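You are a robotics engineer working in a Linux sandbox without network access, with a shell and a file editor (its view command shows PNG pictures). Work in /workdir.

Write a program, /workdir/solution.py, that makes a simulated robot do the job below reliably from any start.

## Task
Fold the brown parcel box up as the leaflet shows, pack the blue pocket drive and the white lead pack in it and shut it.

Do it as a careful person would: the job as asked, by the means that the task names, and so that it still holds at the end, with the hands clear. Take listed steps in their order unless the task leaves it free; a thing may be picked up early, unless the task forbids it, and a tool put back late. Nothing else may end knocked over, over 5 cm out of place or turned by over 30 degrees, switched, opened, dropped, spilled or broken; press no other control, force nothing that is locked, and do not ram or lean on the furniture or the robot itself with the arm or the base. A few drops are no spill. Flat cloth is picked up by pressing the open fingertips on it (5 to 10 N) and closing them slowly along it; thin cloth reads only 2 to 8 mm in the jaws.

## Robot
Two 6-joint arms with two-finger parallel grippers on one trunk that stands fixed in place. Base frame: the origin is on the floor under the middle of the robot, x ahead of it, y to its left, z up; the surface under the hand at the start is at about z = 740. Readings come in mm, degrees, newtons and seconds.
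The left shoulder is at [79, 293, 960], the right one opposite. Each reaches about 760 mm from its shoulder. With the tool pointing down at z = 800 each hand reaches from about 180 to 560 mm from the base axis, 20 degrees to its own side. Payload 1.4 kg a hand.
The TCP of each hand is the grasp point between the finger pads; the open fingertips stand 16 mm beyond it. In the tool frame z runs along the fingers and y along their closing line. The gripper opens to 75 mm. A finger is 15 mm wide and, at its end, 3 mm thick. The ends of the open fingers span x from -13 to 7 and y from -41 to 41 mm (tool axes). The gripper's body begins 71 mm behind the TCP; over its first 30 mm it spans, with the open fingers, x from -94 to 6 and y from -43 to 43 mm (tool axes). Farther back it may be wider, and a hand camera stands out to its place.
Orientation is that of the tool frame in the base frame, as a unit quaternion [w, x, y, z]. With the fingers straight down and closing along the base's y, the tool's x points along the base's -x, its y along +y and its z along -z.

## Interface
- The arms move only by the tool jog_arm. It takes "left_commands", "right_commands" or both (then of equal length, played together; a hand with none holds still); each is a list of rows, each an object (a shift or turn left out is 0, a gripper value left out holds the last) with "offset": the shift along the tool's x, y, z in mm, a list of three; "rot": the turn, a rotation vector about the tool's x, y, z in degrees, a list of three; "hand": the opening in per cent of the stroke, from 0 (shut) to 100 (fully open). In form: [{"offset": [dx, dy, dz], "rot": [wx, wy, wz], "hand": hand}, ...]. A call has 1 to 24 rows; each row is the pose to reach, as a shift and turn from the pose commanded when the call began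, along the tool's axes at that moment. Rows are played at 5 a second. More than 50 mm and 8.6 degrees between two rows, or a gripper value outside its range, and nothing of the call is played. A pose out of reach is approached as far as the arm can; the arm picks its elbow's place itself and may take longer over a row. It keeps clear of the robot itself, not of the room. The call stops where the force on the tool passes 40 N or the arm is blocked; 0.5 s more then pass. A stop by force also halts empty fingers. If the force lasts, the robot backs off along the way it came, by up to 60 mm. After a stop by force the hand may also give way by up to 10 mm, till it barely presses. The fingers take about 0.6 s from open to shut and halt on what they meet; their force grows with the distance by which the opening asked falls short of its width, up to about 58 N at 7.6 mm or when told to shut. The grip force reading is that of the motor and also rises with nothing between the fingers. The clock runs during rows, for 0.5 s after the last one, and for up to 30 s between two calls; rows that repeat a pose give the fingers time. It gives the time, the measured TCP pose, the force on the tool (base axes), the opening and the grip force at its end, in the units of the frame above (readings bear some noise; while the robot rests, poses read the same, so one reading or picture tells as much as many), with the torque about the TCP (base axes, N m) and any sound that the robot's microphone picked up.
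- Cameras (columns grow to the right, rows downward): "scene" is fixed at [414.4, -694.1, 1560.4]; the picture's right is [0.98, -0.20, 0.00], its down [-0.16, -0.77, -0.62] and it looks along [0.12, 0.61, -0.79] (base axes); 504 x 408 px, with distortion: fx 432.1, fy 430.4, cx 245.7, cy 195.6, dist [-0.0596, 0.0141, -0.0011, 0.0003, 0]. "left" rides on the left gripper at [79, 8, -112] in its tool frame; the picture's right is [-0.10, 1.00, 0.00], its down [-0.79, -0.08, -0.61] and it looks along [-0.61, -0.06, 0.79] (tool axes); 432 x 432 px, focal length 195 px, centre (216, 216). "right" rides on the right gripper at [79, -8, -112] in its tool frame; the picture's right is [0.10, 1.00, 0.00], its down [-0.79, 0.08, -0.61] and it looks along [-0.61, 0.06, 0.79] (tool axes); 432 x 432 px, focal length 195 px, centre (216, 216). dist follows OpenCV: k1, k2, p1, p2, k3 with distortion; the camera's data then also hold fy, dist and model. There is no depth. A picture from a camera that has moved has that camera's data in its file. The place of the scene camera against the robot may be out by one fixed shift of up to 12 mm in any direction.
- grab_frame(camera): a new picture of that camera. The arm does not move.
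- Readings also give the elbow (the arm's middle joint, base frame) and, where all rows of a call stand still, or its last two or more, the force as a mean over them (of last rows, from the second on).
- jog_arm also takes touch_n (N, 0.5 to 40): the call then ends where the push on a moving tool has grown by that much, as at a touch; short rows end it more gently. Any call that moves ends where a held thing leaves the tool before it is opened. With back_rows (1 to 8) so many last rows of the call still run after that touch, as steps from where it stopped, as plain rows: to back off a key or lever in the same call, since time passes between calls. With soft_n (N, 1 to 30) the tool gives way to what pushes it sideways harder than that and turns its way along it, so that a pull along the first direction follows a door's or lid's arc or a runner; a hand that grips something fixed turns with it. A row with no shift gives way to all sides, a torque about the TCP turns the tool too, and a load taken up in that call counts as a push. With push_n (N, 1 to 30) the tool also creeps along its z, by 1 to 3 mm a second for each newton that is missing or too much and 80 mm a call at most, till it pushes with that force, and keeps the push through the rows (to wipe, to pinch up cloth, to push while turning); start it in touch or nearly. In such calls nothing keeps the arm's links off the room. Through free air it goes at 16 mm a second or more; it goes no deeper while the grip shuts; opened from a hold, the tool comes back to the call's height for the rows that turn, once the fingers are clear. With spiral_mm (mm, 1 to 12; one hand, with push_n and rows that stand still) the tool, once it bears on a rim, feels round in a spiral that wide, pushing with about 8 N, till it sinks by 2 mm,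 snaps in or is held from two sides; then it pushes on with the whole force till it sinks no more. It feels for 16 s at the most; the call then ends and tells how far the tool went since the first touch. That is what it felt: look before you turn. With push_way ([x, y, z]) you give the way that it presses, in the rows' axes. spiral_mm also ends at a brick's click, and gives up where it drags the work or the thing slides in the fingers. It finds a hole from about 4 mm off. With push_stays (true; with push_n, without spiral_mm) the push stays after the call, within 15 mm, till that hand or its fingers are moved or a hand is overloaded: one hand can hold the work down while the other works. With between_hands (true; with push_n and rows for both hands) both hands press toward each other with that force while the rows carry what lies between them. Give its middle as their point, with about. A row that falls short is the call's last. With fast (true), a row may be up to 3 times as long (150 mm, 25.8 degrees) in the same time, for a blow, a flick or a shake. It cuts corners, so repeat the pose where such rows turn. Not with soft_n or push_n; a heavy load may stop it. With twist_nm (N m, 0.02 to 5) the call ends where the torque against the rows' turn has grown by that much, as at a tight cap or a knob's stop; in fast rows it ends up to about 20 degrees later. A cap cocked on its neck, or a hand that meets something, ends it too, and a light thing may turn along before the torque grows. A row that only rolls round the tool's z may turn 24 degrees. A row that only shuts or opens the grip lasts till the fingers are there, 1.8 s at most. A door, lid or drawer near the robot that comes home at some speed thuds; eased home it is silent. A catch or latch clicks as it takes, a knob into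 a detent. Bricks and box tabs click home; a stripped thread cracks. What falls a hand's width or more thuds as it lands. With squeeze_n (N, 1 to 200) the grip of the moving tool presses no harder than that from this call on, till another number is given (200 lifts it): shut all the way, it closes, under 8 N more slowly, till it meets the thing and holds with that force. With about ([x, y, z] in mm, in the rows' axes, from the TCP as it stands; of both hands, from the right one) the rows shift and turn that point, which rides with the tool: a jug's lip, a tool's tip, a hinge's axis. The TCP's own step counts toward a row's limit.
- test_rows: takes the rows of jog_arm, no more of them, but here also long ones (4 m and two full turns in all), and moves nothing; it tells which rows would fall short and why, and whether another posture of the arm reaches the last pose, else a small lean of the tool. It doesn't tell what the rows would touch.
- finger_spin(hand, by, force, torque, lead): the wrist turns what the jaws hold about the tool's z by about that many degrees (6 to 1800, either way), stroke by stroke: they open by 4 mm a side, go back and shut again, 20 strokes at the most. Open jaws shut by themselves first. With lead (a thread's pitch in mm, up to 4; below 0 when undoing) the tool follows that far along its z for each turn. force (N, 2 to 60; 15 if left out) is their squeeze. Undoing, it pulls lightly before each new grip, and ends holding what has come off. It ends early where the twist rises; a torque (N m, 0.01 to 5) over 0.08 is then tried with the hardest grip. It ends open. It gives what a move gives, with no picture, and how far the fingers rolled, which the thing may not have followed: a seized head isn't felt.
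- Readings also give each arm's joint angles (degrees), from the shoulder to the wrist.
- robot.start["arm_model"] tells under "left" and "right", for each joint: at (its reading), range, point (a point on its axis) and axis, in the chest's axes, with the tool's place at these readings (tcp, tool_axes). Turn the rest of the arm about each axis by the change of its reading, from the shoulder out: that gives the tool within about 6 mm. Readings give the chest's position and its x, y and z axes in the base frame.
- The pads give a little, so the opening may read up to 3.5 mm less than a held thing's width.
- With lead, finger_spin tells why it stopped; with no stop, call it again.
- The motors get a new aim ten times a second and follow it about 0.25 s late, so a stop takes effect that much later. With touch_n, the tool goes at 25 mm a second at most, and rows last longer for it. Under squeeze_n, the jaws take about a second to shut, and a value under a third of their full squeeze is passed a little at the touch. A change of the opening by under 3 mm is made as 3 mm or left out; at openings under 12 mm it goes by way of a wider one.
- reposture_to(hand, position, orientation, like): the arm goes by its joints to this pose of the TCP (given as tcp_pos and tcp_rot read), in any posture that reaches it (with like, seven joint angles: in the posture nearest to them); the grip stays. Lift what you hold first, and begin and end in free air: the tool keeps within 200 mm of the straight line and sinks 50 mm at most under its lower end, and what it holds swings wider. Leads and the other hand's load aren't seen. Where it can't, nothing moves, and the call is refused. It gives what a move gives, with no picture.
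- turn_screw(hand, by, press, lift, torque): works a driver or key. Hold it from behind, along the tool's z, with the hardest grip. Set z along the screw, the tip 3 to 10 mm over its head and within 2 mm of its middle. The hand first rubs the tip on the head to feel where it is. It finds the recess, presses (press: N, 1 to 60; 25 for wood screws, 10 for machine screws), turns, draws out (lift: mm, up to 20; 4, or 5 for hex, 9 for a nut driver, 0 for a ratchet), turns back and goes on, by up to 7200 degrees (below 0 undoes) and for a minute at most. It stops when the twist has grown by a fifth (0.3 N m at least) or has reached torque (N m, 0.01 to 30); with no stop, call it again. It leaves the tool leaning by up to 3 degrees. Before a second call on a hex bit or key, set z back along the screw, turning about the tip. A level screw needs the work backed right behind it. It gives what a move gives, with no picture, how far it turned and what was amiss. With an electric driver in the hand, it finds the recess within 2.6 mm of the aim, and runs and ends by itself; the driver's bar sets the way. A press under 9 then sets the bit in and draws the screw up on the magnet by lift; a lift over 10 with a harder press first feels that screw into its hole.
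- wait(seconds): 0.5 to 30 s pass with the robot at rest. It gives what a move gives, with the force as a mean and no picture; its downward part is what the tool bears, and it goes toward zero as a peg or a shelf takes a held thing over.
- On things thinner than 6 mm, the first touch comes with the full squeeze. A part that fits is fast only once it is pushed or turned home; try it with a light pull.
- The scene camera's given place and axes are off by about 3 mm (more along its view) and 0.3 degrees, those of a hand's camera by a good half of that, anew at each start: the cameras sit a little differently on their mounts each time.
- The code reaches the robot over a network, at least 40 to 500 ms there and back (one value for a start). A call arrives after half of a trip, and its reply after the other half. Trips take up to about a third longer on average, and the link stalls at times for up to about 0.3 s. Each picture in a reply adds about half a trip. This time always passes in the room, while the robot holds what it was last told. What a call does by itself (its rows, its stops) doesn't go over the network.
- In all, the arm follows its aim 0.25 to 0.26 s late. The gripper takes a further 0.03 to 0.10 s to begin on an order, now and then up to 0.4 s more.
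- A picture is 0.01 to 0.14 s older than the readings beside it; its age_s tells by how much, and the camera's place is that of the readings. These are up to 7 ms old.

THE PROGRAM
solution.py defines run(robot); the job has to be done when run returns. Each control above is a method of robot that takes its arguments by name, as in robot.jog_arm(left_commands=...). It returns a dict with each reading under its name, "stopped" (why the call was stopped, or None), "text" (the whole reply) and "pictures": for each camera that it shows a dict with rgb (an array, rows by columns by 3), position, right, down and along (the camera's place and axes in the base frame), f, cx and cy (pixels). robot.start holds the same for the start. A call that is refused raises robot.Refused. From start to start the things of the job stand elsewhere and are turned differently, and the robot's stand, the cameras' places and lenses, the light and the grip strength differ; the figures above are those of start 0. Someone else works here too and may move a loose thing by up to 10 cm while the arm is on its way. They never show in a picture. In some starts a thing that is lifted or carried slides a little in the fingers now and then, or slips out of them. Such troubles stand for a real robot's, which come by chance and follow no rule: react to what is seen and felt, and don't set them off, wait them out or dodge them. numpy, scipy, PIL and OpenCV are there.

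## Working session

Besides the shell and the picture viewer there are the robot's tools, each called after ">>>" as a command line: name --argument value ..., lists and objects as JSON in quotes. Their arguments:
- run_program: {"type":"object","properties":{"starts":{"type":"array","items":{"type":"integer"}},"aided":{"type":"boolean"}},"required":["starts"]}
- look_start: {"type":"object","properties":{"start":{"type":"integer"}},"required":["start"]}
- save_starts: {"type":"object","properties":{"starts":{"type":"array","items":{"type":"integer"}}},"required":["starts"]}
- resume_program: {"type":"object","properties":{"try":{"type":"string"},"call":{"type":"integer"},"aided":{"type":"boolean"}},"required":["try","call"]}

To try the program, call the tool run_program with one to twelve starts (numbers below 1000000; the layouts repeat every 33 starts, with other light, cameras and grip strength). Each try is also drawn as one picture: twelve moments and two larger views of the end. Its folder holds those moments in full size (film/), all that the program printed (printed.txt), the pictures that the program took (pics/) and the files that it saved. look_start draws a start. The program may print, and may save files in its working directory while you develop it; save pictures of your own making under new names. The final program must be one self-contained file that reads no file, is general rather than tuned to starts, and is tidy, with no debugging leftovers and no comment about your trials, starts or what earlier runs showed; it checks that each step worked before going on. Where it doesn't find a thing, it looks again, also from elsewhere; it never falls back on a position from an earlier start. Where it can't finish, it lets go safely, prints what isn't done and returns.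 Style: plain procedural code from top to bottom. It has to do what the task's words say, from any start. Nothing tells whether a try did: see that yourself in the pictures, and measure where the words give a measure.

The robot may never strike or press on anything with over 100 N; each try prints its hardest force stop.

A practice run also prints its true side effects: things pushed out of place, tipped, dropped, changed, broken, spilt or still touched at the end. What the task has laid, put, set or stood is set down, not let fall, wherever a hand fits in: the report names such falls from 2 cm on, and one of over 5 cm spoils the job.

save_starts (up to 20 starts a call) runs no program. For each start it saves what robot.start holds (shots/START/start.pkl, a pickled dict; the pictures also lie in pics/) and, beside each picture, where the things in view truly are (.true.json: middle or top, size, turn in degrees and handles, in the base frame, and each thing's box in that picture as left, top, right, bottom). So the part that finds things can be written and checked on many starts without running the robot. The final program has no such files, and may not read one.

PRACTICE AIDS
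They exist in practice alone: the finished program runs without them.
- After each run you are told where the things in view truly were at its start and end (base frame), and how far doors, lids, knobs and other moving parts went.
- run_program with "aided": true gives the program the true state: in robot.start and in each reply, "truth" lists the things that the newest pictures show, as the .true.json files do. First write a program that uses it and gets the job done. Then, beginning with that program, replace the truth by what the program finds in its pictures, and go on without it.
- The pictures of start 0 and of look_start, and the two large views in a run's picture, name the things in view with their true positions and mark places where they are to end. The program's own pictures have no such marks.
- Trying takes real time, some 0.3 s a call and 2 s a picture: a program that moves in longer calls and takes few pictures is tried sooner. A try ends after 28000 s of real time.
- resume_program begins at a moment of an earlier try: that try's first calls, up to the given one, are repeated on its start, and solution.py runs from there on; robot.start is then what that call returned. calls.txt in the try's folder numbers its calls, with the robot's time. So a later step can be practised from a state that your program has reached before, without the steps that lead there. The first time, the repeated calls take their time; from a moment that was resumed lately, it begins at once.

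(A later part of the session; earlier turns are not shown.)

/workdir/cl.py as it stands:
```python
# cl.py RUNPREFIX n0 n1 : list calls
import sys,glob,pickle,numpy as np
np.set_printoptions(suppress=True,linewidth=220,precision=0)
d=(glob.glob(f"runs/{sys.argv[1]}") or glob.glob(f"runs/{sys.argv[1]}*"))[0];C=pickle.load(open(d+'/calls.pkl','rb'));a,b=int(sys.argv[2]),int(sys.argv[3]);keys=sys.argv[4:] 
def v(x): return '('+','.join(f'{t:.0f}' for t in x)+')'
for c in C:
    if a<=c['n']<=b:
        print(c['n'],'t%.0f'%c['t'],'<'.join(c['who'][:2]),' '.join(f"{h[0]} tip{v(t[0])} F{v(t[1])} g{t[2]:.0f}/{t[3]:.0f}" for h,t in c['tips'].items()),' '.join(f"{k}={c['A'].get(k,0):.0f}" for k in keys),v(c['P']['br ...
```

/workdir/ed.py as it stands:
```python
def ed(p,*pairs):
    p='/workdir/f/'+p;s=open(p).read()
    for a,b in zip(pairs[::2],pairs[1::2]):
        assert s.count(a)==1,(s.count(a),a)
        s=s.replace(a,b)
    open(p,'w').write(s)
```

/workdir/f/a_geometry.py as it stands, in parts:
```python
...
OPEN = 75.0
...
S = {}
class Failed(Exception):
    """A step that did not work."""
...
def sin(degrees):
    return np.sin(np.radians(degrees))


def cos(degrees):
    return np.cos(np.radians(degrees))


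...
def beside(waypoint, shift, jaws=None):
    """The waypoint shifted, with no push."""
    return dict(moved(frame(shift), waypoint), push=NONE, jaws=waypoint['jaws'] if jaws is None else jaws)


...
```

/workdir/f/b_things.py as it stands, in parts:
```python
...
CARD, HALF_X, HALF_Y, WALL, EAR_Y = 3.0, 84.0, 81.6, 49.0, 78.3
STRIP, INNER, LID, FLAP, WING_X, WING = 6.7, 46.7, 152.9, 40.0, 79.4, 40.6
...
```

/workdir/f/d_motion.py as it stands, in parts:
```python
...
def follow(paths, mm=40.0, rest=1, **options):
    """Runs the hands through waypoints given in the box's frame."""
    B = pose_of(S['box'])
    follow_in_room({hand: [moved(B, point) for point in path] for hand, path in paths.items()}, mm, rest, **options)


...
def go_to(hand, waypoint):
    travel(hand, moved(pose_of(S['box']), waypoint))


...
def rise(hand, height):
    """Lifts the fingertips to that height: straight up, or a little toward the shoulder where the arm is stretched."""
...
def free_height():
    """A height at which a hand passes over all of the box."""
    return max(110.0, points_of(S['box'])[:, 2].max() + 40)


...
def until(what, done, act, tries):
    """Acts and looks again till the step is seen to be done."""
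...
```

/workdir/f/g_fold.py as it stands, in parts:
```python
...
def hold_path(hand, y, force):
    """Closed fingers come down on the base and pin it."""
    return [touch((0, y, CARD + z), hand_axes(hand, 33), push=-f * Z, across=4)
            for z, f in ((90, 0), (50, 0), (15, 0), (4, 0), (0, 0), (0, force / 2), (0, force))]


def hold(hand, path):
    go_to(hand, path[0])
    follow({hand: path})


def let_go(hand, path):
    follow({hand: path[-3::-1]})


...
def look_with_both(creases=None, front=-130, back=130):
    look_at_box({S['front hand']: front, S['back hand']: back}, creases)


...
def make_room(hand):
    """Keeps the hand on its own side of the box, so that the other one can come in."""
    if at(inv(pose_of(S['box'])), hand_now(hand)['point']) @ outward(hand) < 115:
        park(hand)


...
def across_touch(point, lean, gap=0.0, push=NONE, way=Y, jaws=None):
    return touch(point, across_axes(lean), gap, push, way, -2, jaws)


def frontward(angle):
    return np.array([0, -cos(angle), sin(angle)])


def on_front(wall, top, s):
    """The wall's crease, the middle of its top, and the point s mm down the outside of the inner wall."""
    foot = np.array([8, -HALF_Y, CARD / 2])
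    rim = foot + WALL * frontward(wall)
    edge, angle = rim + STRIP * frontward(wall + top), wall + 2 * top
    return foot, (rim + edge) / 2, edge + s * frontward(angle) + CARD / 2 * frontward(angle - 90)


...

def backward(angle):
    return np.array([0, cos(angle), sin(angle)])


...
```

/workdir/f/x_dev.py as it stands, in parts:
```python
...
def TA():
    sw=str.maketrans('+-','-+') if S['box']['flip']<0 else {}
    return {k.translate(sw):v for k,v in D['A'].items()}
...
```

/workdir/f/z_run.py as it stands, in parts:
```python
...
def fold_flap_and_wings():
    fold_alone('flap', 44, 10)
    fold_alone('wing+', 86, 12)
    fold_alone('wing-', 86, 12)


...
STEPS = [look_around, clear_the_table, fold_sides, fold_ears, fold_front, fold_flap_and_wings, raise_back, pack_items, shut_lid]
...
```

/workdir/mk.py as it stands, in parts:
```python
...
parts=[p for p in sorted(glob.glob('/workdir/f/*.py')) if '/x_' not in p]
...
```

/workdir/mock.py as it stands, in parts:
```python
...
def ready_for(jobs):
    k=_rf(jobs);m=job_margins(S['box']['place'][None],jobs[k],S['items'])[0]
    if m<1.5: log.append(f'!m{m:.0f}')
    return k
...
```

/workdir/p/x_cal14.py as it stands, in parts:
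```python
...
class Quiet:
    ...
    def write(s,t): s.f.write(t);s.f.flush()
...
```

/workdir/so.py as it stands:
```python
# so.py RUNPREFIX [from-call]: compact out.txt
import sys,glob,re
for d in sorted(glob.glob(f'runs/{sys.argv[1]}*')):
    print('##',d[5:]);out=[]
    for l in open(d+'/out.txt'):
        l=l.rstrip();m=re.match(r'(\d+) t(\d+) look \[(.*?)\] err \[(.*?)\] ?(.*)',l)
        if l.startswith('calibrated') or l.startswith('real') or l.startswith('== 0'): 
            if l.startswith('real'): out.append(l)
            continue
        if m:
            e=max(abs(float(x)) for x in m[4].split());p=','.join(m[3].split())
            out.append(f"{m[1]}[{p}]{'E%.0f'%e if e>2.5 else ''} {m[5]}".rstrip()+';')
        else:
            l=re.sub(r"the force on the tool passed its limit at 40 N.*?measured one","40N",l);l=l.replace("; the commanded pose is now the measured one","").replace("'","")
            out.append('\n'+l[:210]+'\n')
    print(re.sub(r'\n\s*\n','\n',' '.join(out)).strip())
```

>>> resume_program --try "057_start14" --call 308 --aided true

```text
start 14: the program ran to its end; ended at 707 s after 19 calls; force stops 0; side effects: none; picture: runs/063_start14/film.png
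truly, at the start (base frame, mm): brown parcel box middle [457.0, -95.0, 741.0], turned -170.0 degrees; blue pocket drive middle [451.0, 251.0, 748.0], turned 68.0 degrees; brown parcel box inside top [458.0, -97.0, 743.0], turned -170.0 degrees; white lead pack middle [299.0, 215.0, 750.0], turned -19.0 degrees; brown parcel box right side middle [350.0, -114.0, 741.0], turned to 0.0 degrees (shut 90.0, open 0.0); brown parcel box right front ear middle [332.0, -8.0, 741.0], turned to -0.0 degrees (shut 90.0, open 0.0); brown parcel box front wall middle [439.0, 9.0, 741.0], turned to -0.0 degrees (shut 90.0, open 0.0); brown parcel box right back ear middle [368.0, -218.0, 741.0], turned to 0.0 degrees (shut 90.0, open 0.0); brown parcel box wall top middle [435.0, 37.0, 741.0], turned to -0.0 degrees (shut 90.0, open 0.0); brown parcel box inner wall middle [430.0, 64.0, 741.0], turned to 0.0 degrees (shut 90.0, open 0.0); brown parcel box back wall middle [475.0, -200.0, 741.0], turned to -0.0 degrees (shut 90.0, open 0.0); brown parcel box left side middle [565.0, -77.0, 741.0], turned to 0.0 degrees (shut 90.0, open 0.0); brown parcel box left front ear middle [546.0, 29.0, 741.0], turned to -0.0 degrees (shut 90.0, open 0.0); brown parcel box right lid wing middle [396.0, -320.0, 741.0], turned to 0.0 degrees (shut 90.0, open 0.0); brown parcel box left back ear middle [582.0, -181.0, 741.0], turned to 0.0 degrees (shut 90.0, open 0.0); brown parcel box lid middle [493.0, -300.0, 741.0], turned to 0.0 degrees (shut 90.0, open 0.0)
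truly, at the end (base frame, mm): brown parcel box middle [418.0, -92.0, 741.0], turned -173.0 degrees; blue pocket drive middle [451.0, 251.0, 748.0], turned 68.0 degrees; brown parcel box inside top [418.0, -94.0, 743.0], turned -173.0 degrees; white lead pack middle [299.0, 215.0, 750.0], turned -19.0 degrees; brown parcel box right back ear middle [368.0, -182.0, 769.0], turned to 79.8 degrees (shut 90.0, open 0.0); brown parcel box left back ear middle [487.0, -167.0, 769.0], turned to 82.5 degrees (shut 90.0, open 0.0); brown parcel box inner wall middle [399.0, 68.0, 742.0], turned to 0.5 degrees (shut 90.0, open 0.0); brown parcel box back wall middle [430.0, -198.0, 742.0], turned to 0.1 degrees (shut 90.0, open 0.0); brown parcel box wall top middle [402.0, 41.0, 742.0], turned to 0.4 degrees (shut 90.0, open 0.0); brown parcel box right side middle [331.0, -102.0, 766.0], turned to 82.9 degrees (shut 90.0, open 0.0); brown parcel box left side middle [504.0, -82.0, 766.0], turned to 83.2 degrees (shut 90.0, open 0.0); brown parcel box front wall middle [405.0, 13.0, 741.0], turned to -0.0 degrees (shut 90.0, open 0.0); brown parcel box right front ear middle [350.0, -16.0, 769.0], turned to 80.1 degrees (shut 90.0, open 0.0); brown parcel box left front ear middle [466.0, -1.0, 769.0], turned to 76.5 degrees (shut 90.0, open 0.0); brown parcel box lid middle [442.0, -298.0, 742.0], turned to -0.1 degrees (shut 90.0, open 0.0); brown parcel box right lid wing middle [345.0, -313.0, 742.0], turned to 0.5 degrees (shut 90.0, open 0.0)
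truly, parts that move: brown parcel box right side turns from 90 (shut) to 0 (open) degrees: 0 at the start, 0 to 142.5 on the way, 82.9 at the end; brown parcel box right front ear turns from 90 (shut) to 0 (open) degrees: -0 at the start, -11.5 to 96 on the way, 80.1 at the end; brown parcel box front wall turns from 90 (shut) to 0 (open) degrees: -0 at the start, -0 to 6.5 on the way, -0 at the end; brown parcel box right back ear turns from 90 (shut) to 0 (open) degrees: 0 at the start, -11.7 to 96.2 on the way, 79.8 at the end; brown parcel box wall top turns from 90 (shut) to 0 (open) degrees: -0 at the start, -0.1 to 4.1 on the way, 0.4 at the end; brown parcel box inner wall turns from 90 (shut) to 0 (open) degrees: 0 at the start, 0 to 3.5 on the way, 0.5 at the end; brown parcel box back wall turns from 90 (shut) to 0 (open) degrees: -0 at the start, -0.4 to 0.2 on the way, 0.1 at the end; brown parcel box left side turns from 90 (shut) to 0 (open) degrees: 0 at the start, 0 to 143.3 on the way, 83.2 at the end
```

```bash
cd /workdir; python3 so.py 062; python3 st.py 062; python3 cl.py 063 310 400 front top inner | cut -c1-160
```

```text
## 062_start0
== 2 exp_w call 298 t 603.0 fl48 s+:82 s-:80 w+:67
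 300[399,-107,175] w+=69(67); 309[400,-107,175] w+=86(85); 311[400,-108,175] w-=-0(0); 319[399,-107,175] w-=16(15); 327[388,-101,173] w-=37(35); 335[387,-101,173] w-=71(69); 344[389,-102,174] w-=88(86); 
FAILED end fl48 s+:82 s-:80 w+:84 w-:86
 real 161
## 062_start0
302 r (72,217) 67->85  o0 z-1.7 F-2,8 g75/0 b0 a67| o-27 z9.6 F-1,23 g38/0 b0 a126| o-4 z30.0 F-4,-2 g75/0 b0 a85
313 r (-98,218) 0->15  o0 z-2.7 F-1,14 g61/0 b0 a0| o-19 z7.3 F-0,17 g36/0 b-1 a15
321 r (-88,218) 15->35  o0 z-2.1 F-1,16 g74/0 b0 a15| o-23 z8.3 F4,11 g37/5 b-13 a57
329 r (-82,218) 35->69  o0 z-2.1 F-2,16 g74/0 b0 a35| o-34 z1.3 F0,19 g22/0 b-2 a136
337 r (-66,218) 69->86  o0 z-2.2 F-7,16 g72/0 b0 a69| o-33 z4.3 F0,21 g37/0 b-1 a133| o1 z31.9 F-5,1 g75/0 b1 a86
310 t678 travel:615<view_from:704 l tip(0,-162,109) F(1,-1,-0) g75/0 front=0 top=-0 inner=0 (418,-92,-173,2,0)
312 t680 travel:615<view_from:704 r tip(-0,131,112) F(3,-1,0) g75/0 front=0 top=-0 inner=0 (418,-92,-173,2,0)
314 t682 travel:615<go_to:619 r tip(0,42,97) F(4,-0,-0) g57/0 front=0 top=-0 inner=0 (418,-92,-173,2,0)
315 t686 hold:1147<exp:1807 r tip(3,45,4) F(3,0,16) g18/6 front=0 top=-0 inner=0 (418,-92,-173,1,0)
316 t690 travel:615<go_to:619 l tip(7,-158,71) F(-1,0,1) g75/0 front=0 top=-0 inner=0 (418,-92,-173,1,0)
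317 t691 exp:1809 l tip(7,-157,16) F(0,0,1) g75/0 front=0 top=-0 inner=0 (418,-92,-173,1,0)
318 t692 exp:1809 l tip(7,-158,8) F(0,-0,1) g75/0 front=0 top=-0 inner=0 (418,-92,-173,1,0)
319 t694 exp:1809 l tip(5,-146,9) F(2,-6,0) g75/0 front=0 top=-0 inner=0 (418,-92,-173,1,0)
320 t695 exp:1809 l tip(5,-145,10) F(0,-6,-0) g75/0 front=0 top=-0 inner=0 (418,-92,-173,1,0)
321 t697 exp:1809 l tip(5,-145,15) F(-0,-5,-2) g75/0 front=2 top=1 inner=1 (418,-92,-173,1,0)
322 t698 exp:1809 l tip(5,-143,27) F(-0,-5,-2) g75/0 front=6 top=4 inner=4 (418,-92,-173,1,0)
323 t700 exp:1809 l tip(4,-131,47) F(-1,0,-2) g75/0 front=-0 top=0 inner=0 (418,-93,-173,1,0)
324 t701 exp:1809 l tip(1,-121,65) F(0,0,-0) g75/0 front=-0 top=0 inner=0 (418,-93,-173,1,0)
325 t703 exp:1809 l tip(2,-108,83) F(2,-2,0) g75/0 front=-0 top=0 inner=0 (418,-93,-173,1,0)
326 t705 exp:1809 l tip(6,-170,105) F(1,1,-2) g75/0 front=-0 top=0 inner=0 (418,-93,-173,1,0)
327 t707 let_go:1151<exp:1810 r tip(0,42,98) F(-1,-0,-2) g0/7 front=-0 top=0 inner=0 (418,-92,-173,1,0)
```

```bash
cd /workdir
python3 - <<'E'
s=open('/workdir/f/g_fold.py').read()
a=s.index('def on_front(');b=s.index('def backward(')
new='''def on_front(wall, top, inner, s):
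    """The point s mm down the outside of the inner wall, for these angles of the front's three creases."""
    angle = wall + top + inner
    return (np.array([8, -HALF_Y, CARD / 2]) + WALL * frontward(wall) + STRIP * frontward(wall + top)
            + s * frontward(angle) + CARD / 2 * frontward(angle - 90))


def front_angles():
    return np.array([max(S['box']['angles'][name], 0) for name in ('front', 'top', 'inner')])


def front_lift():
    """A finger feels along the table for the front's far edge and lifts it by friction. Gives these three parts."""
    rest = front_angles()
    edge = on_front(*rest, INNER)
    overlap = min(edge[2], 12)

    def at_edge(point, inward=0.0, down=0.0):
        return across_touch(point - overlap * Z, 8, 50, (0, inward, -down), -Y)

    way = [at_edge(edge - 8 * Y + z * Z) for z in (60, 20, 5)]
    feel = [at_edge(edge - 8 * Y, 0, 4)] * 5 + [at_edge(edge, force, 4) for force in (0, 3, 6, 8, 8, 8, 6)]
    lift = [at_edge(on_front(*rest + (a, *[np.interp(a, (0, 15, 60), (0, 7, 13))] * 2), INNER), 5 - a / 40)
            for a in (0, 2, 6, 12, *np.linspace(20, 68 - rest[0], 6))]
    return way, feel, lift + [beside(lift[-1], (0, -y, z)) for y, z in ((5, -2), (30, -8), (50, 10))]


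def front_roll():
    """Brings the front wall up and the inner wall over the ears, and squeezes the two nearly together."""
    rest, upright = front_angles(), np.array([90, 92, 22])

    def rolling(angles, effort):
        point, edge = on_front(*angles, 19), on_front(*angles, INNER)
        point = edge - 28 * Z if edge[1] < point[1] else point
        push = (0, 4 * effort, -np.interp(sum(angles), (105, 170), (0, 12)))
        return across_touch(np.maximum(point - 2 * sin(sum(angles)) * Y, (0, -200, 21)), 25, 38, push)

    def raising(wall, gap):
        point = np.array([8, -HALF_Y, CARD / 2]) + 35 * frontward(wall) + CARD / 2 * frontward(wall - 90)
        return across_touch(point, 52, gap, np.interp(wall, (50, 88), (0, 4)) * frontward(wall + 90), -Y)

    def squeezing(inner, s, lean):
        point = on_front(90, 92, inner, s)
        return across_touch(point, lean, (point[1] + 83.1) / cos(lean), 250 / s * cos(182 + inner) * Z)

    if rest[1] + rest[2] < 60:
        first, raised = rolling(rest, 0), np.maximum(rest, (89, 12, 8))
        over = [beside(first, (0, -15, z)) for z in (70, 30, 0)] + [first]
        over += [rolling(rest + t * (raised - rest), t) for t in np.linspace(0.1, 1, 10)]
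        over += [rolling(angles, 1) for angles in np.linspace(raised, upright, 14)[1:]]
    else:
        first = raising(rest[0] - 14, OPEN)
        over = [beside(first, d * frontward(38)) for d in (90, 40, 0)]
        over += [raising(wall, OPEN) for wall in np.linspace(rest[0] - 8, 88, 8)] + [raising(88, gap) for gap in (60, 48, 40)]
    return over, [squeezing(*row) for row in np.linspace((25, 20, 22), (70, 26, 0), 10)]


def on_walls(gap, z, down=0.0, lean=0.0, jaws=None):
    """The jaws stand astride the double front wall, one finger on its outside."""
    return across_touch((8, -83.1, z), lean, gap, -down * Z, -Y, jaws)


def front_tabs():
    """The jaws slide down and shut the double wall, so that its tabs drop into their slots; then the way out."""
    lower = [on_walls(*row) for row in ((19, 24, 4), (22, 17, 6), (26, 10, 6), (28, 7, 4), (28, 10, -1))]
    close = [on_walls(gap, 11) for gap in (24, 20, 16)] + [on_walls(9.7, 11, jaws=7.5)] * 6
    close += [on_walls(9.7, 11, down, jaws=7.5) for down in (8, 16, 22, 26, 26, 26, 26, 10, 0)]
    out = [on_walls(gap, 10, 0, lean) for gap, lean in np.linspace((13, 0), (OPEN, 42), 9)]
    return lower, close, out + [beside(out[-1], (0, -y, z)) for y, z in ((15, 8), (45, 35), (70, 80))]


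def front_press():
    """Closed fingertips push the double wall's top down till the tabs click."""
    return [across_touch((8, -77, z), 0, push=-down * Z) for z, down in
            ((90, 0), (70, 0), (58, 0), (54, 0), (53, 5), (52, 10), (52, 15), (52, 20), (52, 24), (52, 24), (52, 0), (90, 0))]


def front_needs():
    path = sum(front_lift() + front_roll() + front_tabs(), [])
    return {S['back hand']: hold_path(S['back hand'], 45, 18), S['front hand']: path}


def fold_front():
    box, front, back = S['box'], S['front hand'], S['back hand']
    pin, limits = hold_path(back, 45, 18), {'front': (-2, 55)}

    def pin_base():
        ready_for([front_needs()])
        make_room(front)
        hold(back, pin)

    def raised():
        look_with_both(limits, -160)
        return box['angles']['front'] > 25

    def lift():
        pin_base()
        way, feel, up = front_lift()
        go_to(front, way[0])
        follow({front: way}, 25, 0)
        follow({front: feel}, **({'push_n': 4} if box['angles']['front'] < 5 else {}))
        follow({front: up})
        limits.update(top=(-3, 30))
        let_go(back, pin)

    def locked():
        look_with_both(limits)
        return box['angles']['front'] > 82 and S['clicks'] >= 2

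    def lock():
        if box['angles']['front'] > 82:
            rise(front, free_height())
            go_to(front, front_press()[0])
            return follow({front: front_press()})
        pin_base()
        (over, squeeze), (lower, close, out) = front_roll(), front_tabs()
        go_to(front, over[0])
        box['angles'].update(front=48.0, top=45.0, inner=50.0)
        limits.update(front=(-2, 96), top=(0, 100), inner=(0, 110))
        follow({front: over})
        follow({front: squeeze + lower}, squeeze_n=200)
        follow({front: close})
        follow({front: out})
        let_go(back, pin)

    until('Lifting the front', raised, lift, 6)
    until('Locking the front wall', locked, lock, 7)


'''
open('/workdir/f/g_fold.py','w').write(s[:a]+new+s[b:])
from ed import ed
ed('z_run.py',"'wing+', 86","'wing+', 83","'wing-', 86","'wing-', 83")
E
cat > f/x_e4.py <<'E'
def chunks(hand,P,n,**o):
    for k in range(0,len(P),n): follow({hand:P[k:k+n]},**o)
def exp():
    box, front, back = S['box'], S['front hand'], S['back hand']
    pin = hold_path(back, 45, 18)
    look_with_both({'front': (-2, 30)}, -160)
    ready_for([front_needs()]);make_room(front);hold(back,pin)
    for k in range(3):
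        way,feel,up=front_lift();go_to(front,way[0]);follow({front:way},25,0)
        follow({front: feel}, **({'push_n': 4} if box['angles']['front'] < 5 else {}))
        follow({front:up[:-3]},40,0);follow({front:up[-3:]})
        box['angles'].update({n:TA()[n] for n in ('front','top','inner')})
        if box['angles']['front']>25: break
    else: raise Failed('no lift')
    (over, squeeze), (lower, close, out) = front_roll(), front_tabs()
    go_to(front,over[0]);follow({front:over[:4]});chunks(front,over[4:],5);chunks(front,squeeze,4,squeeze_n=200);chunks(front,lower,3)
    chunks(front,close,9);chunks(front,out,3)
    let_go(back,pin);raise Failed('end')
STEPS[4]=exp
E
python3 mk.py res=057_start14:4 stop=5 extra=e4; cat mock.py | head -60
```

```text
resume 057_start14 call 308 t 675.9 ['308 676.2 s grab_frame\n']
# mock.py STATEFILE... : runs the plan from state1 with no physics and no vision; lists reach trouble
import sys,glob,pickle,os,time
for f in sorted(glob.glob('/workdir/f/*.py')):
    if '/x_' not in f: exec(compile(open(f).read(),f,'exec'))
np.set_printoptions(suppress=True,linewidth=200,precision=0)
V=os.environ.get('V')
class Robot:
    class Refused(Exception): pass
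    def __init__(s): s.T=dict(S['command']);s.t=0;s.gap={h:75 for h in HANDS};s.n=0
    def reply(s):
        r=dict(stopped=None,text='',time_s=s.t)
        for h,T in s.T.items():
            x,y,z,w=Rotation.from_matrix(T[:3,:3]).as_quat();r[h+'_tcp_pos']=T[:3,3];r[h+'_tcp_rot']=[w,x,y,z];r[h+'_finger_gap']=s.gap[h]
        return r
    def jog_arm(s,**k):
        for h in HANDS:
            rows=k.get(h+'_commands')
            if not rows: continue
            assert len(rows)<=24;A=s.T[h];prev=A
            for r in rows:
                T=A@frame(r['offset'],turn(r['rot']));d,a=apart(prev,T);assert d<=50 and a<=8.6,(d,a);prev=T
            s.T[h]=prev;s.gap[h]=rows[-1]['hand']*.75;n=len(rows)
        s.t+=n*.2+.8;s.n+=1;return s.reply()
def who():
    fr=sys._getframe(2);w=[]
    while fr and len(w)<3:
        if fr.f_code.co_name not in('play','follow','follow_in_room','until','<lambda>','<listcomp>','<dictcomp>','go_to'): w.append(fr.f_code.co_name+':'+str(fr.f_lineno))
        fr=fr.f_back
    return '<'.join(w)
_cf=command_for;bad={}
def command_for(h,w):
    m=reach_margin(h,w['pose'])
    if m<-.5: k=h[0]+':'+who();bad[k]=min(bad.get(k,0),round(float(m)))
    return _cf(h,w)
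def shoot(c): S['robot'].t+=.5;S['pics']=S.get('pics',0)+1;return {}
def follow_box(v,c,r):
    a=S['box']['angles']
    if a['front']==45: a.update(front=90,top=90,inner=90);S['clicks']=2
    return True
def follow_item(i,v): return True
def check_grip(i,h): pass
def wrap(n):
    f=globals()[n]
    def w(*a):
        r=f(*a);log.append(f"{n[:5]}{(a[0]['place'] if isinstance(a[0],dict) else S['box']['place']).round().astype(int)}");return r
    globals()[n]=w
for n in('carry_box','drag_blank','move_item','pull_nearer'): wrap(n)
_rf=ready_for
def ready_for(jobs):
    k=_rf(jobs);m=job_margins(S['box']['place'][None],jobs[k],S['items'])[0]
    if m<1.5: log.append(f'!m{m:.0f}')
    return k
files={}
for d in sorted(glob.glob('/workdir/runs/*/state1.pkl')): files[int(d.split('start')[1].split('/')[0])]=d
for i in ([int(a) for a in sys.argv[1:]] or sorted(k for k in files if k<33)):
    S.clear();S.update(pickle.load(open(files[i],'rb'))['S']);S['robot']=Robot();S['reply']=S['robot'].reply();log=[];bad.clear();t0=time.time()
    S['box']={**new_box(),'place':S['box']['place']}
    S['items']=[{**new_item(*a),'place':it['place']} for it,a in zip(S['items'],(('lead pack','white',100,50,20),('pocket drive','blue',98,54,17)))]
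    S['box']['flip']=1.0 if cos(S['box']['place'][2])<0 else -1.0;S['front hand'],S['back hand']=HANDS[::int(S['box']['flip'])]
    try:
```

>>> resume_program --try "057_start14" --call 308 --aided true

```text
start 14: the program ran to its end; ended at 721 s after 24 calls; force stops 1, the hardest at 45 N; side effects: carton is still touched; carton inner is still touched; picture: runs/064_start14/film.png
truly, at the start (base frame, mm): brown parcel box middle [457.0, -95.0, 741.0], turned -170.0 degrees; blue pocket drive middle [451.0, 251.0, 748.0], turned 68.0 degrees; brown parcel box inside top [458.0, -97.0, 743.0], turned -170.0 degrees; white lead pack middle [299.0, 215.0, 750.0], turned -19.0 degrees; brown parcel box right side middle [350.0, -114.0, 741.0], turned to 0.0 degrees (shut 90.0, open 0.0); brown parcel box right front ear middle [332.0, -8.0, 741.0], turned to -0.0 degrees (shut 90.0, open 0.0); brown parcel box front wall middle [439.0, 9.0, 741.0], turned to -0.0 degrees (shut 90.0, open 0.0); brown parcel box right back ear middle [368.0, -218.0, 741.0], turned to 0.0 degrees (shut 90.0, open 0.0); brown parcel box wall top middle [435.0, 37.0, 741.0], turned to -0.0 degrees (shut 90.0, open 0.0); brown parcel box inner wall middle [430.0, 64.0, 741.0], turned to 0.0 degrees (shut 90.0, open 0.0); brown parcel box back wall middle [475.0, -200.0, 741.0], turned to -0.0 degrees (shut 90.0, open 0.0); brown parcel box left side middle [565.0, -77.0, 741.0], turned to 0.0 degrees (shut 90.0, open 0.0); brown parcel box left front ear middle [546.0, 29.0, 741.0], turned to -0.0 degrees (shut 90.0, open 0.0); brown parcel box right lid wing middle [396.0, -320.0, 741.0], turned to 0.0 degrees (shut 90.0, open 0.0); brown parcel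 box left back ear middle [582.0, -181.0, 741.0], turned to 0.0 degrees (shut 90.0, open 0.0); brown parcel box lid middle [493.0, -300.0, 741.0], turned to 0.0 degrees (shut 90.0, open 0.0)
truly, at the end (base frame, mm): brown parcel box middle [418.0, -93.0, 741.0], turned -173.0 degrees; brown parcel box inside top [418.0, -94.0, 743.0], turned -173.0 degrees; brown parcel box wall top middle [408.0, -16.0, 791.0], turned to 80.4 degrees (shut 90.0, open 0.0); brown parcel box inner wall middle [412.0, -42.0, 784.0], turned to 27.7 degrees (shut 90.0, open 0.0); brown parcel box front wall middle [408.0, -12.0, 766.0], turned to 90.6 degrees (shut 90.0, open 0.0); brown parcel box back wall middle [430.0, -198.0, 742.0], turned to 0.1 degrees (shut 90.0, open 0.0); brown parcel box right front ear middle [353.0, -24.0, 767.0], turned to 93.8 degrees (shut 90.0, open 0.0); brown parcel box right back ear middle [370.0, -182.0, 767.0], turned to 79.8 degrees (shut 90.0, open 0.0); brown parcel box left back ear middle [484.0, -167.0, 767.0], turned to 82.5 degrees (shut 90.0, open 0.0); brown parcel box left front ear middle [464.0, -11.0, 767.0], turned to 94.2 degrees (shut 90.0, open 0.0); brown parcel box right side middle [333.0, -103.0, 766.0], turned to 88.2 degrees (shut 90.0, open 0.0); brown parcel box left side middle [502.0, -83.0, 766.0], turned to 88.2 degrees (shut 90.0, open 0.0); brown parcel box lid middle [442.0, -299.0, 742.0], turned to -0.1 degrees (shut 90.0, open 0.0); brown parcel box right lid wing middle [345.0, -313.0, 742.0], turned to 0.5 degrees (shut 90.0, open 0.0); brown parcel box left lid wing middle [540.0, -290.0, 742.0], turned to 0.2 degrees (shut 90.0, open 0.0); brown parcel box lid flap middle [454.0, -394.0, 742.0], turned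 to 0.0 degrees (shut 90.0, open 0.0)
truly, parts that move: brown parcel box right side turns from 90 (shut) to 0 (open) degrees: 0 at the start, 0 to 88.2 on the way, 88.2 at the end; brown parcel box right front ear turns from 90 (shut) to 0 (open) degrees: -0 at the start, -0 to 114.9 on the way, 93.8 at the end; brown parcel box front wall turns from 90 (shut) to 0 (open) degrees: -0 at the start, -0 to 94.4 on the way, 90.6 at the end; brown parcel box right back ear turns from 90 (shut) to 0 (open) degrees: 0 at the start, 0 to 79.8 on the way, 79.8 at the end; brown parcel box wall top turns from 90 (shut) to 0 (open) degrees: -0 at the start, -0 to 80.4 on the way, 80.4 at the end; brown parcel box inner wall turns from 90 (shut) to 0 (open) degrees: 0 at the start, 0 to 27.7 on the way, 27.7 at the end; brown parcel box back wall turns from 90 (shut) to 0 (open) degrees: -0 at the start, -0.1 to 0.2 on the way, 0.1 at the end; brown parcel box left side turns from 90 (shut) to 0 (open) degrees: 0 at the start, 0 to 88.2 on the way, 88.2 at the end
```

```bash
cd /workdir; python3 so.py 064; python3 cl.py 064 315 400 front top inner side+ "front ear+" | cut -c1-200
```

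```text
## 064_start14
== 4 exp call 309 t 677.2 be+:80 be-:83 fe+:80 fe-:76 s+:83
 313[413,-96,186] F=2(0); 
  !! 332 [chunks:1815, exp:1829] [stopped in row 4 (left hand): the force on the tool passed its limit at 45 N (the readings are from after the stop)]
FAILED stopped in row 4 (left hand): the force on the tool passed its limit at 45 N (the readings are from after the stop) be+:80 be-:82 F91 fe+:96 fe-:96 I28 s+:88 s-:88 T77
 real 111
315 t686 hold:1147<exp:1820 r tip(2,46,4) F(-1,-1,14) g10/4 front=0 top=-0 inner=0 side+=83 front ear+=80 (418,-92,-173,1,0)
316 t690 travel:615<go_to:619 l tip(8,-169,66) F(3,-2,0) g50/0 front=0 top=-0 inner=0 side+=83 front ear+=80 (418,-92,-173,1,0)
317 t691 exp:1822 l tip(7,-167,12) F(2,-1,3) g50/0 front=0 top=-0 inner=0 side+=83 front ear+=80 (418,-92,-173,1,0)
318 t695 exp:1823 l tip(7,-157,3) F(-1,-4,7) g50/2 front=0 top=-0 inner=0 side+=83 front ear+=80 (418,-92,-173,1,0)
319 t698 exp:1824 l tip(5,-71,99) F(7,-8,-0) g50/1 front=74 top=9 inner=8 side+=80 front ear+=86 (418,-92,-173,1,0)
320 t699 exp:1824 l tip(7,-125,108) F(4,-4,-2) g50/0 front=34 top=1 inner=1 side+=80 front ear+=80 (418,-92,-173,1,0)
321 t700 anchor:599<travel:606  front=34 top=1 inner=1 side+=80 front ear+=80 (418,-92,-173,1,0)
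322 t702 travel:615<go_to:619 l tip(7,-199,91) F(-3,1,-1) g38/0 front=34 top=1 inner=1 side+=80 front ear+=80 (418,-92,-173,1,0)
323 t704 exp:1829 l tip(7,-185,21) F(-4,1,-2) g38/0 front=34 top=1 inner=1 side+=80 front ear+=80 (418,-92,-173,1,0)
324 t706 chunks:1815<exp:1829 l tip(7,-140,61) F(3,-2,-1) g38/0 front=61 top=4 inner=3 side+=79 front ear+=82 (418,-92,-173,1,0)
325 t708 chunks:1815<exp:1829 l tip(7,-91,70) F(6,-7,3) g38/0 front=92 top=8 inner=6 side+=79 front ear+=100 (418,-92,-173,1,0)
326 t710 chunks:1815<exp:1829 l tip(6,-77,60) F(1,-3,7) g38/0 front=94 top=32 inner=12 side+=78 front ear+=114 (418,-92,-173,1,0)
327 t712 chunks:1815<exp:1829 l tip(7,-71,46) F(-2,-4,14) g38/1 front=93 top=61 inner=14 side+=81 front ear+=113 (418,-93,-173,1,0)
328 t714 chunks:1815<exp:1829 l tip(8,-70,42) F(-1,-9,23) g38/1 front=93 top=65 inner=15 side+=83 front ear+=114 (418,-93,-173,1,0)
329 t716 chunks:1815<exp:1829 l tip(9,-68,44) F(-2,-7,26) g29/12 front=92 top=65 inner=20 side+=84 front ear+=115 (418,-93,-173,1,0)
330 t718 chunks:1815<exp:1829 l tip(10,-71,44) F(-5,-5,28) g21/2 front=92 top=64 inner=27 side+=86 front ear+=115 (418,-93,-173,1,0)
331 t720 chunks:1815<exp:1829 l tip(9,-70,44) F(-2,-4,29) g20/11 front=92 top=66 inner=26 side+=86 front ear+=115 (418,-93,-173,1,0)
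332 t721 chunks:1815<exp:1829 l tip(9,-71,46) F(-1,-2,7) g26/0 front=91 top=77 inner=28 side+=88 front ear+=96 (418,-93,-173,1,0) stopped in row 4 (left hand): the force on the tool passed its limit a
```

```bash
cd /workdir
python3 - <<'E'
from ed import ed
ed('g_fold.py',"np.array([90, 92, 22])","np.array([84, 92, 22])",
"push = (0, 4 * effort, -np.interp(sum(angles), (105, 170), (0, 12)))","push = (0, effort * np.interp(sum(angles), (100, 165), (3, 0)), -np.interp(sum(angles), (100, 165), (0, 12)))",
"np.maximum(rest, (89, 12, 8))","np.maximum(rest, (82, 10, 7))",
"""        point = on_front(90, 92, inner, s)
        return across_touch(point, lean, (point[1] + 83.1) / cos(lean), 250 / s * cos(182 + inner) * Z)""",
"""        point = on_front(86, 92, inner, s)
        return across_touch(point, lean, (point[1] + 85.3) / cos(lean), 250 / s * cos(178 + inner) * Z)""",
"np.linspace((25, 20, 22), (70, 26, 0), 10)","np.linspace((25, 20, 22), (74, 26, 0), 10)")
E
python3 mk.py res=057_start14:4 stop=5 extra=e4
```

```text
resume 057_start14 call 308 t 675.9 ['308 676.2 s grab_frame\n']
```

>>> resume_program --try "057_start14" --call 308 --aided true

```text
start 14: the program ran to its end; ended at 736 s after 32 calls; force stops 0; side effects: none; picture: runs/065_start14/film.png
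truly, at the start (base frame, mm): brown parcel box middle [457.0, -95.0, 741.0], turned -170.0 degrees; blue pocket drive middle [451.0, 251.0, 748.0], turned 68.0 degrees; brown parcel box inside top [458.0, -97.0, 743.0], turned -170.0 degrees; white lead pack middle [299.0, 215.0, 750.0], turned -19.0 degrees; brown parcel box right side middle [350.0, -114.0, 741.0], turned to 0.0 degrees (shut 90.0, open 0.0); brown parcel box right front ear middle [332.0, -8.0, 741.0], turned to -0.0 degrees (shut 90.0, open 0.0); brown parcel box front wall middle [439.0, 9.0, 741.0], turned to -0.0 degrees (shut 90.0, open 0.0); brown parcel box right back ear middle [368.0, -218.0, 741.0], turned to 0.0 degrees (shut 90.0, open 0.0); brown parcel box wall top middle [435.0, 37.0, 741.0], turned to -0.0 degrees (shut 90.0, open 0.0); brown parcel box inner wall middle [430.0, 64.0, 741.0], turned to 0.0 degrees (shut 90.0, open 0.0); brown parcel box back wall middle [475.0, -200.0, 741.0], turned to -0.0 degrees (shut 90.0, open 0.0); brown parcel box left side middle [565.0, -77.0, 741.0], turned to 0.0 degrees (shut 90.0, open 0.0); brown parcel box left front ear middle [546.0, 29.0, 741.0], turned to -0.0 degrees (shut 90.0, open 0.0); brown parcel box right lid wing middle [396.0, -320.0, 741.0], turned to 0.0 degrees (shut 90.0, open 0.0); brown parcel box left back ear middle [582.0, -181.0, 741.0], turned to 0.0 degrees (shut 90.0, open 0.0); brown parcel box lid middle [493.0, -300.0, 741.0], turned to 0.0 degrees (shut 90.0, open 0.0)
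truly, at the end (base frame, mm): brown parcel box middle [419.0, -105.0, 741.0], turned -172.0 degrees; brown parcel box inside top [420.0, -107.0, 743.0], turned -172.0 degrees; white lead pack middle [299.0, 215.0, 750.0], turned -19.0 degrees; brown parcel box inner wall middle [403.0, 14.0, 811.0], turned to 1.3 degrees (shut 90.0, open 0.0); brown parcel box wall top middle [405.0, 1.0, 787.0], turned to 1.3 degrees (shut 90.0, open 0.0); brown parcel box right back ear middle [362.0, -197.0, 775.0], turned to 79.2 degrees (shut 90.0, open 0.0); brown parcel box left back ear middle [499.0, -177.0, 775.0], turned to 81.9 degrees (shut 90.0, open 0.0); brown parcel box front wall middle [407.0, -12.0, 763.0], turned to 59.9 degrees (shut 90.0, open 0.0); brown parcel box back wall middle [434.0, -211.0, 742.0], turned to 0.0 degrees (shut 90.0, open 0.0); brown parcel box right front ear middle [342.0, -35.0, 776.0], turned to 85.5 degrees (shut 90.0, open 0.0); brown parcel box right side middle [326.0, -118.0, 764.0], turned to 66.3 degrees (shut 90.0, open 0.0); brown parcel box left side middle [512.0, -93.0, 764.0], turned to 66.4 degrees (shut 90.0, open 0.0); brown parcel box left front ear middle [475.0, -16.0, 776.0], turned to 83.8 degrees (shut 90.0, open 0.0); brown parcel box lid middle [448.0, -311.0, 742.0], turned to -0.0 degrees (shut 90.0, open 0.0); brown parcel box right lid wing middle [351.0, -327.0, 742.0], turned to 0.5 degrees (shut 90.0, open 0.0); brown parcel box left lid wing middle [546.0, -300.0, 742.0], turned to 0.4 degrees (shut 90.0, open 0.0)
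truly, parts that move: brown parcel box right side turns from 90 (shut) to 0 (open) degrees: 0 at the start, 0 to 82.9 on the way, 66.3 at the end; brown parcel box right front ear turns from 90 (shut) to 0 (open) degrees: -0 at the start, -0 to 152.1 on the way, 85.5 at the end; brown parcel box front wall turns from 90 (shut) to 0 (open) degrees: -0 at the start, -0 to 109.1 on the way, 59.9 at the end; brown parcel box right back ear turns from 90 (shut) to 0 (open) degrees: 0 at the start, 0 to 79.8 on the way, 79.2 at the end; brown parcel box wall top turns from 90 (shut) to 0 (open) degrees: -0 at the start, -0 to 10.4 on the way, 1.3 at the end; brown parcel box inner wall turns from 90 (shut) to 0 (open) degrees: 0 at the start, 0 to 7.7 on the way, 1.3 at the end; brown parcel box back wall turns from 90 (shut) to 0 (open) degrees: -0 at the start, -0.1 to 1 on the way, 0 at the end; brown parcel box left side turns from 90 (shut) to 0 (open) degrees: 0 at the start, 0 to 83.3 on the way, 66.4 at the end
```

```bash
cd /workdir; python3 cl.py 065 315 400 front top inner side+ "front ear+" | cut -c1-200
```

```text
315 t685 hold:1147<exp:1820 r tip(2,46,4) F(-2,-1,16) g18/5 front=0 top=-0 inner=0 side+=83 front ear+=80 (418,-92,-173,1,0)
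316 t689 travel:615<go_to:619 l tip(7,-169,66) F(4,-2,0) g50/0 front=0 top=-0 inner=0 side+=83 front ear+=80 (418,-92,-173,1,0)
317 t691 exp:1822 l tip(7,-168,12) F(1,-0,2) g50/0 front=0 top=-0 inner=0 side+=83 front ear+=80 (418,-92,-173,1,0)
318 t694 exp:1823 l tip(7,-157,3) F(4,-7,7) g50/2 front=0 top=-0 inner=-0 side+=83 front ear+=80 (418,-93,-173,1,0)
319 t697 exp:1824 l tip(5,-71,99) F(6,-8,1) g50/0 front=74 top=9 inner=8 side+=80 front ear+=86 (418,-93,-173,1,0)
320 t699 exp:1824 l tip(6,-125,107) F(-1,-1,-1) g50/0 front=34 top=1 inner=1 side+=80 front ear+=80 (418,-93,-173,1,0)
321 t700 anchor:599<travel:606  front=34 top=1 inner=1 side+=80 front ear+=80 (418,-93,-173,1,0)
322 t702 travel:615<go_to:619 l tip(6,-200,91) F(-3,1,0) g38/0 front=34 top=1 inner=1 side+=80 front ear+=80 (418,-93,-173,1,0)
323 t704 exp:1829 l tip(8,-185,22) F(2,-2,1) g38/0 front=34 top=1 inner=1 side+=80 front ear+=80 (418,-93,-173,1,0)
324 t706 chunks:1815<exp:1829 l tip(7,-147,57) F(1,-1,-1) g38/0 front=57 top=3 inner=3 side+=80 front ear+=81 (418,-93,-173,1,0)
325 t708 chunks:1815<exp:1829 l tip(7,-102,71) F(1,-3,0) g38/0 front=87 top=4 inner=4 side+=79 front ear+=89 (418,-93,-173,1,0)
326 t710 chunks:1815<exp:1829 l tip(8,-101,53) F(1,-2,3) g38/0 front=90 top=4 inner=2 side+=79 front ear+=90 (418,-93,-173,1,0)
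327 t712 chunks:1815<exp:1829 l tip(9,-97,39) F(-3,-4,12) g38/0 front=97 top=1 inner=1 side+=77 front ear+=134 (418,-93,-173,1,0)
328 t713 chunks:1815<exp:1829 l tip(12,-104,19) F(1,-1,2) g38/0 front=87 top=2 inner=2 side+=77 front ear+=89 (418,-93,-173,1,0)
329 t715 chunks:1815<exp:1829 l tip(11,-95,22) F(3,-6,2) g24/0 front=92 top=6 inner=5 side+=77 front ear+=100 (418,-93,-173,1,0)
330 t717 chunks:1815<exp:1829 l tip(11,-92,25) F(7,-11,3) g21/0 front=97 top=9 inner=6 side+=76 front ear+=128 (418,-93,-173,1,0)
331 t718 chunks:1815<exp:1829 l tip(11,-91,25) F(7,-10,4) g16/0 front=98 top=10 inner=7 side+=75 front ear+=131 (418,-93,-173,1,0)
332 t720 chunks:1815<exp:1829 l tip(11,-92,13) F(3,-10,12) g25/0 front=107 top=9 inner=2 side+=68 front ear+=152 (418,-93,-173,1,0)
333 t721 chunks:1815<exp:1829 l tip(11,-91,14) F(-4,-2,4) g28/0 front=109 top=7 inner=2 side+=62 front ear+=150 (418,-93,-173,1,0)
334 t724 chunks:1815<exp:1830 l tip(8,-84,12) F(2,-3,2) g7/0 front=106 top=6 inner=4 side+=61 front ear+=134 (418,-93,-173,1,0)
335 t727 chunks:1815<exp:1830 l tip(7,-84,11) F(3,-5,2) g7/0 front=106 top=6 inner=4 side+=60 front ear+=136 (418,-93,-173,1,0)
336 t729 chunks:1815<exp:1830 l tip(8,-93,10) F(-3,-4,2) g28/0 front=102 top=2 inner=2 side+=60 front ear+=122 (418,-93,-173,1,0)
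337 t730 chunks:1815<exp:1830 l tip(11,-100,7) F(-6,-9,6) g51/0 front=98 top=1 inner=1 side+=62 front ear+=107 (417,-96,-173,3,1)
338 t732 chunks:1815<exp:1830 l tip(10,-93,19) F(-3,-22,24) g75/0 front=95 top=1 inner=1 side+=64 front ear+=100 (420,-108,-172,1,0)
339 t734 chunks:1815<exp:1830 l tip(8,-123,113) F(-0,0,-2) g75/0 front=61 top=1 inner=1 side+=66 front ear+=86 (420,-108,-172,1,0)
340 t736 let_go:1151<exp:1831 r tip(1,41,96) F(-0,-0,-2) g0/17 front=60 top=1 inner=1 side+=66 front ear+=86 (419,-105,-172,1,0)
```

```bash
cd /workdir
python3 - <<'E'
from ed import ed
ed('g_fold.py',"rest, upright = front_angles(), np.array([84, 92, 22])","rest = front_angles()",
"def rolling(angles, effort):","def rolling(*angles, inward=0.0, down=0.0):",
"""        push = (0, effort * np.interp(sum(angles), (100, 165), (3, 0)), -np.interp(sum(angles), (100, 165), (0, 12)))
        return across_touch(np.maximum(point - 2 * sin(sum(angles)) * Y, (0, -200, 21)), 25, 38, push)""",
"""        return across_touch(np.maximum(point - 2 * sin(sum(angles)) * Y, (0, -200, 21)), 25, 38, (0, inward, -down))""",
"""        first, raised = rolling(rest, 0), np.maximum(rest, (89, 12, 8))
""".replace("89, 12, 8","82, 10, 7"),"""        first = rolling(*rest)
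        stages = [(*rest, 0, 0), (*np.maximum(rest, (88, 6, 5)), 4, 0), (*np.maximum(rest, (91, 14, 9)), 7, 1),
                  (*np.maximum(rest, (91, 38, 12)), 6, 7), (81, 60, 14, 0, 10), (83, 92, 22, -1, 12)]
""",
"""        over += [rolling(rest + t * (raised - rest), t) for t in np.linspace(0.1, 1, 10)]
        over += [rolling(angles, 1) for angles in np.linspace(raised, upright, 14)[1:]]
""","""        for a, b, n in zip(stages, stages[1:], (10, 5, 5, 5, 5)):
            over += [rolling(*row[:3], inward=row[3], down=row[4]) for row in np.linspace(a, b, n + 1)[1:]]
""")
E
python3 mk.py res=057_start14:4 stop=5 extra=e4
```

```text
resume 057_start14 call 308 t 675.9 ['308 676.2 s grab_frame\n']
```

>>> resume_program --try "057_start14" --call 308 --aided true

```text
start 14: the program ran to its end; ended at 723 s after 25 calls; force stops 1, the hardest at 46 N; side effects: carton is still touched; carton inner is still touched; picture: runs/066_start14/film.png
truly, at the start (base frame, mm): brown parcel box middle [457.0, -95.0, 741.0], turned -170.0 degrees; blue pocket drive middle [451.0, 251.0, 748.0], turned 68.0 degrees; brown parcel box inside top [458.0, -97.0, 743.0], turned -170.0 degrees; white lead pack middle [299.0, 215.0, 750.0], turned -19.0 degrees; brown parcel box right side middle [350.0, -114.0, 741.0], turned to 0.0 degrees (shut 90.0, open 0.0); brown parcel box right front ear middle [332.0, -8.0, 741.0], turned to -0.0 degrees (shut 90.0, open 0.0); brown parcel box front wall middle [439.0, 9.0, 741.0], turned to -0.0 degrees (shut 90.0, open 0.0); brown parcel box right back ear middle [368.0, -218.0, 741.0], turned to 0.0 degrees (shut 90.0, open 0.0); brown parcel box wall top middle [435.0, 37.0, 741.0], turned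 to -0.0 degrees (shut 90.0, open 0.0); brown parcel box inner wall middle [430.0, 64.0, 741.0], turned to 0.0 degrees (shut 90.0, open 0.0); brown parcel box back wall middle [475.0, -200.0, 741.0], turned to -0.0 degrees (shut 90.0, open 0.0); brown parcel box left side middle [565.0, -77.0, 741.0], turned to 0.0 degrees (shut 90.0, open 0.0); brown parcel box left front ear middle [546.0, 29.0, 741.0], turned to -0.0 degrees (shut 90.0, open 0.0); brown parcel box right lid wing middle [396.0, -320.0, 741.0], turned to 0.0 degrees (shut 90.0, open 0.0); brown parcel box left back ear middle [582.0, -181.0, 741.0], turned to 0.0 degrees (shut 90.0, open 0.0); brown parcel box lid middle [493.0, -300.0, 741.0], turned to 0.0 degrees (shut 90.0, open 0.0)
truly, at the end (base frame, mm): brown parcel box middle [417.0, -93.0, 741.0], turned -173.0 degrees; brown parcel box inside top [417.0, -94.0, 743.0], turned -173.0 degrees; brown parcel box wall top middle [408.0, -18.0, 791.0], turned to 70.5 degrees (shut 90.0, open 0.0); brown parcel box inner wall middle [411.0, -44.0, 798.0], turned to 3.4 degrees (shut 90.0, open 0.0); brown parcel box front wall middle [407.0, -13.0, 766.0], turned to 93.1 degrees (shut 90.0, open 0.0); brown parcel box back wall middle [430.0, -198.0, 742.0], turned to 0.1 degrees (shut 90.0, open 0.0); brown parcel box right back ear middle [367.0, -182.0, 770.0], turned to 79.8 degrees (shut 90.0, open 0.0); brown parcel box left back ear middle [487.0, -167.0, 770.0], turned to 82.5 degrees (shut 90.0, open 0.0); brown parcel box right front ear middle [348.0, -35.0, 769.0], turned to 115.8 degrees (shut 90.0, open 0.0); brown parcel box left front ear middle [470.0, -20.0, 769.0], turned to 115.3 degrees (shut 90.0, open 0.0); brown parcel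 box right side middle [330.0, -103.0, 766.0], turned to 81.8 degrees (shut 90.0, open 0.0); brown parcel box left side middle [504.0, -82.0, 766.0], turned to 82.0 degrees (shut 90.0, open 0.0); brown parcel box lid middle [442.0, -299.0, 742.0], turned to -0.1 degrees (shut 90.0, open 0.0); brown parcel box right lid wing middle [344.0, -313.0, 742.0], turned to 0.5 degrees (shut 90.0, open 0.0); brown parcel box left lid wing middle [540.0, -290.0, 742.0], turned to 0.2 degrees (shut 90.0, open 0.0); brown parcel box lid flap middle [453.0, -394.0, 742.0], turned to 0.0 degrees (shut 90.0, open 0.0)
truly, parts that move: brown parcel box right side turns from 90 (shut) to 0 (open) degrees: 0 at the start, 0 to 82.9 on the way, 81.8 at the end; brown parcel box right front ear turns from 90 (shut) to 0 (open) degrees: -0 at the start, -0 to 121.9 on the way, 115.8 at the end; brown parcel box front wall turns from 90 (shut) to 0 (open) degrees: -0 at the start, -0 to 95.3 on the way, 93.1 at the end; brown parcel box right back ear turns from 90 (shut) to 0 (open) degrees: 0 at the start, 0 to 79.8 on the way, 79.8 at the end; brown parcel box wall top turns from 90 (shut) to 0 (open) degrees: -0 at the start, -0 to 70.7 on the way, 70.5 at the end; brown parcel box inner wall turns from 90 (shut) to 0 (open) degrees: 0 at the start, 0 to 12.3 on the way, 3.4 at the end; brown parcel box back wall turns from 90 (shut) to 0 (open) degrees: -0 at the start, -0.1 to 0.2 on the way, 0.1 at the end; brown parcel box left side turns from 90 (shut) to 0 (open) degrees: 0 at the start, 0 to 83.3 on the way, 82 at the end
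```

```bash
cd /workdir; python3 cl.py 066 323 400 front top inner side+ "front ear+" | cut -c1-200; ls runs/066_start14/film
```

```text
323 t704 exp:1830 l tip(8,-185,22) F(2,-2,1) g38/0 front=34 top=1 inner=1 side+=80 front ear+=80 (417,-92,-173,1,0)
324 t706 chunks:1816<exp:1830 l tip(7,-143,59) F(2,-1,-1) g38/0 front=59 top=3 inner=3 side+=80 front ear+=82 (417,-92,-173,1,0)
325 t708 chunks:1816<exp:1830 l tip(7,-95,72) F(3,-5,-1) g38/0 front=91 top=6 inner=4 side+=79 front ear+=91 (417,-93,-173,1,0)
326 t710 chunks:1816<exp:1830 l tip(6,-83,71) F(-1,-3,1) g38/0 front=94 top=12 inner=9 side+=78 front ear+=114 (417,-93,-173,1,0)
327 t712 chunks:1816<exp:1830 l tip(6,-74,62) F(1,-2,6) g38/0 front=95 top=30 inner=12 side+=78 front ear+=122 (417,-93,-173,1,0)
328 t714 chunks:1816<exp:1830 l tip(7,-89,51) F(-0,1,8) g38/2 front=93 top=38 inner=8 side+=78 front ear+=105 (417,-93,-173,1,0)
329 t716 chunks:1816<exp:1830 l tip(9,-85,41) F(-2,-7,25) g38/2 front=94 top=64 inner=6 side+=80 front ear+=116 (417,-93,-173,1,0)
330 t718 chunks:1816<exp:1830 l tip(11,-79,44) F(-3,-9,27) g25/0 front=94 top=68 inner=5 side+=80 front ear+=120 (417,-93,-173,1,0)
331 t720 chunks:1816<exp:1830 l tip(11,-79,44) F(-2,-7,29) g21/0 front=94 top=69 inner=4 side+=81 front ear+=120 (417,-93,-173,1,0)
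332 t721 chunks:1816<exp:1830 l tip(11,-76,44) F(-2,-5,29) g16/0 front=94 top=71 inner=4 side+=81 front ear+=120 (417,-93,-173,1,0)
333 t722 chunks:1816<exp:1830 l tip(9,-79,52) F(-6,1,15) g26/0 front=93 top=70 inner=3 side+=82 front ear+=116 (417,-93,-173,1,0) stopped in row 3 (left hand): the force on the tool passed its limit a
00_675s.png
01_675s.png
02_675s.png
03_712s.png
04_712s.png
05_712s.png
06_712s.png
07_712s.png
08_712s.png
09_723s.png
10_723s.png
11_723s.png
```

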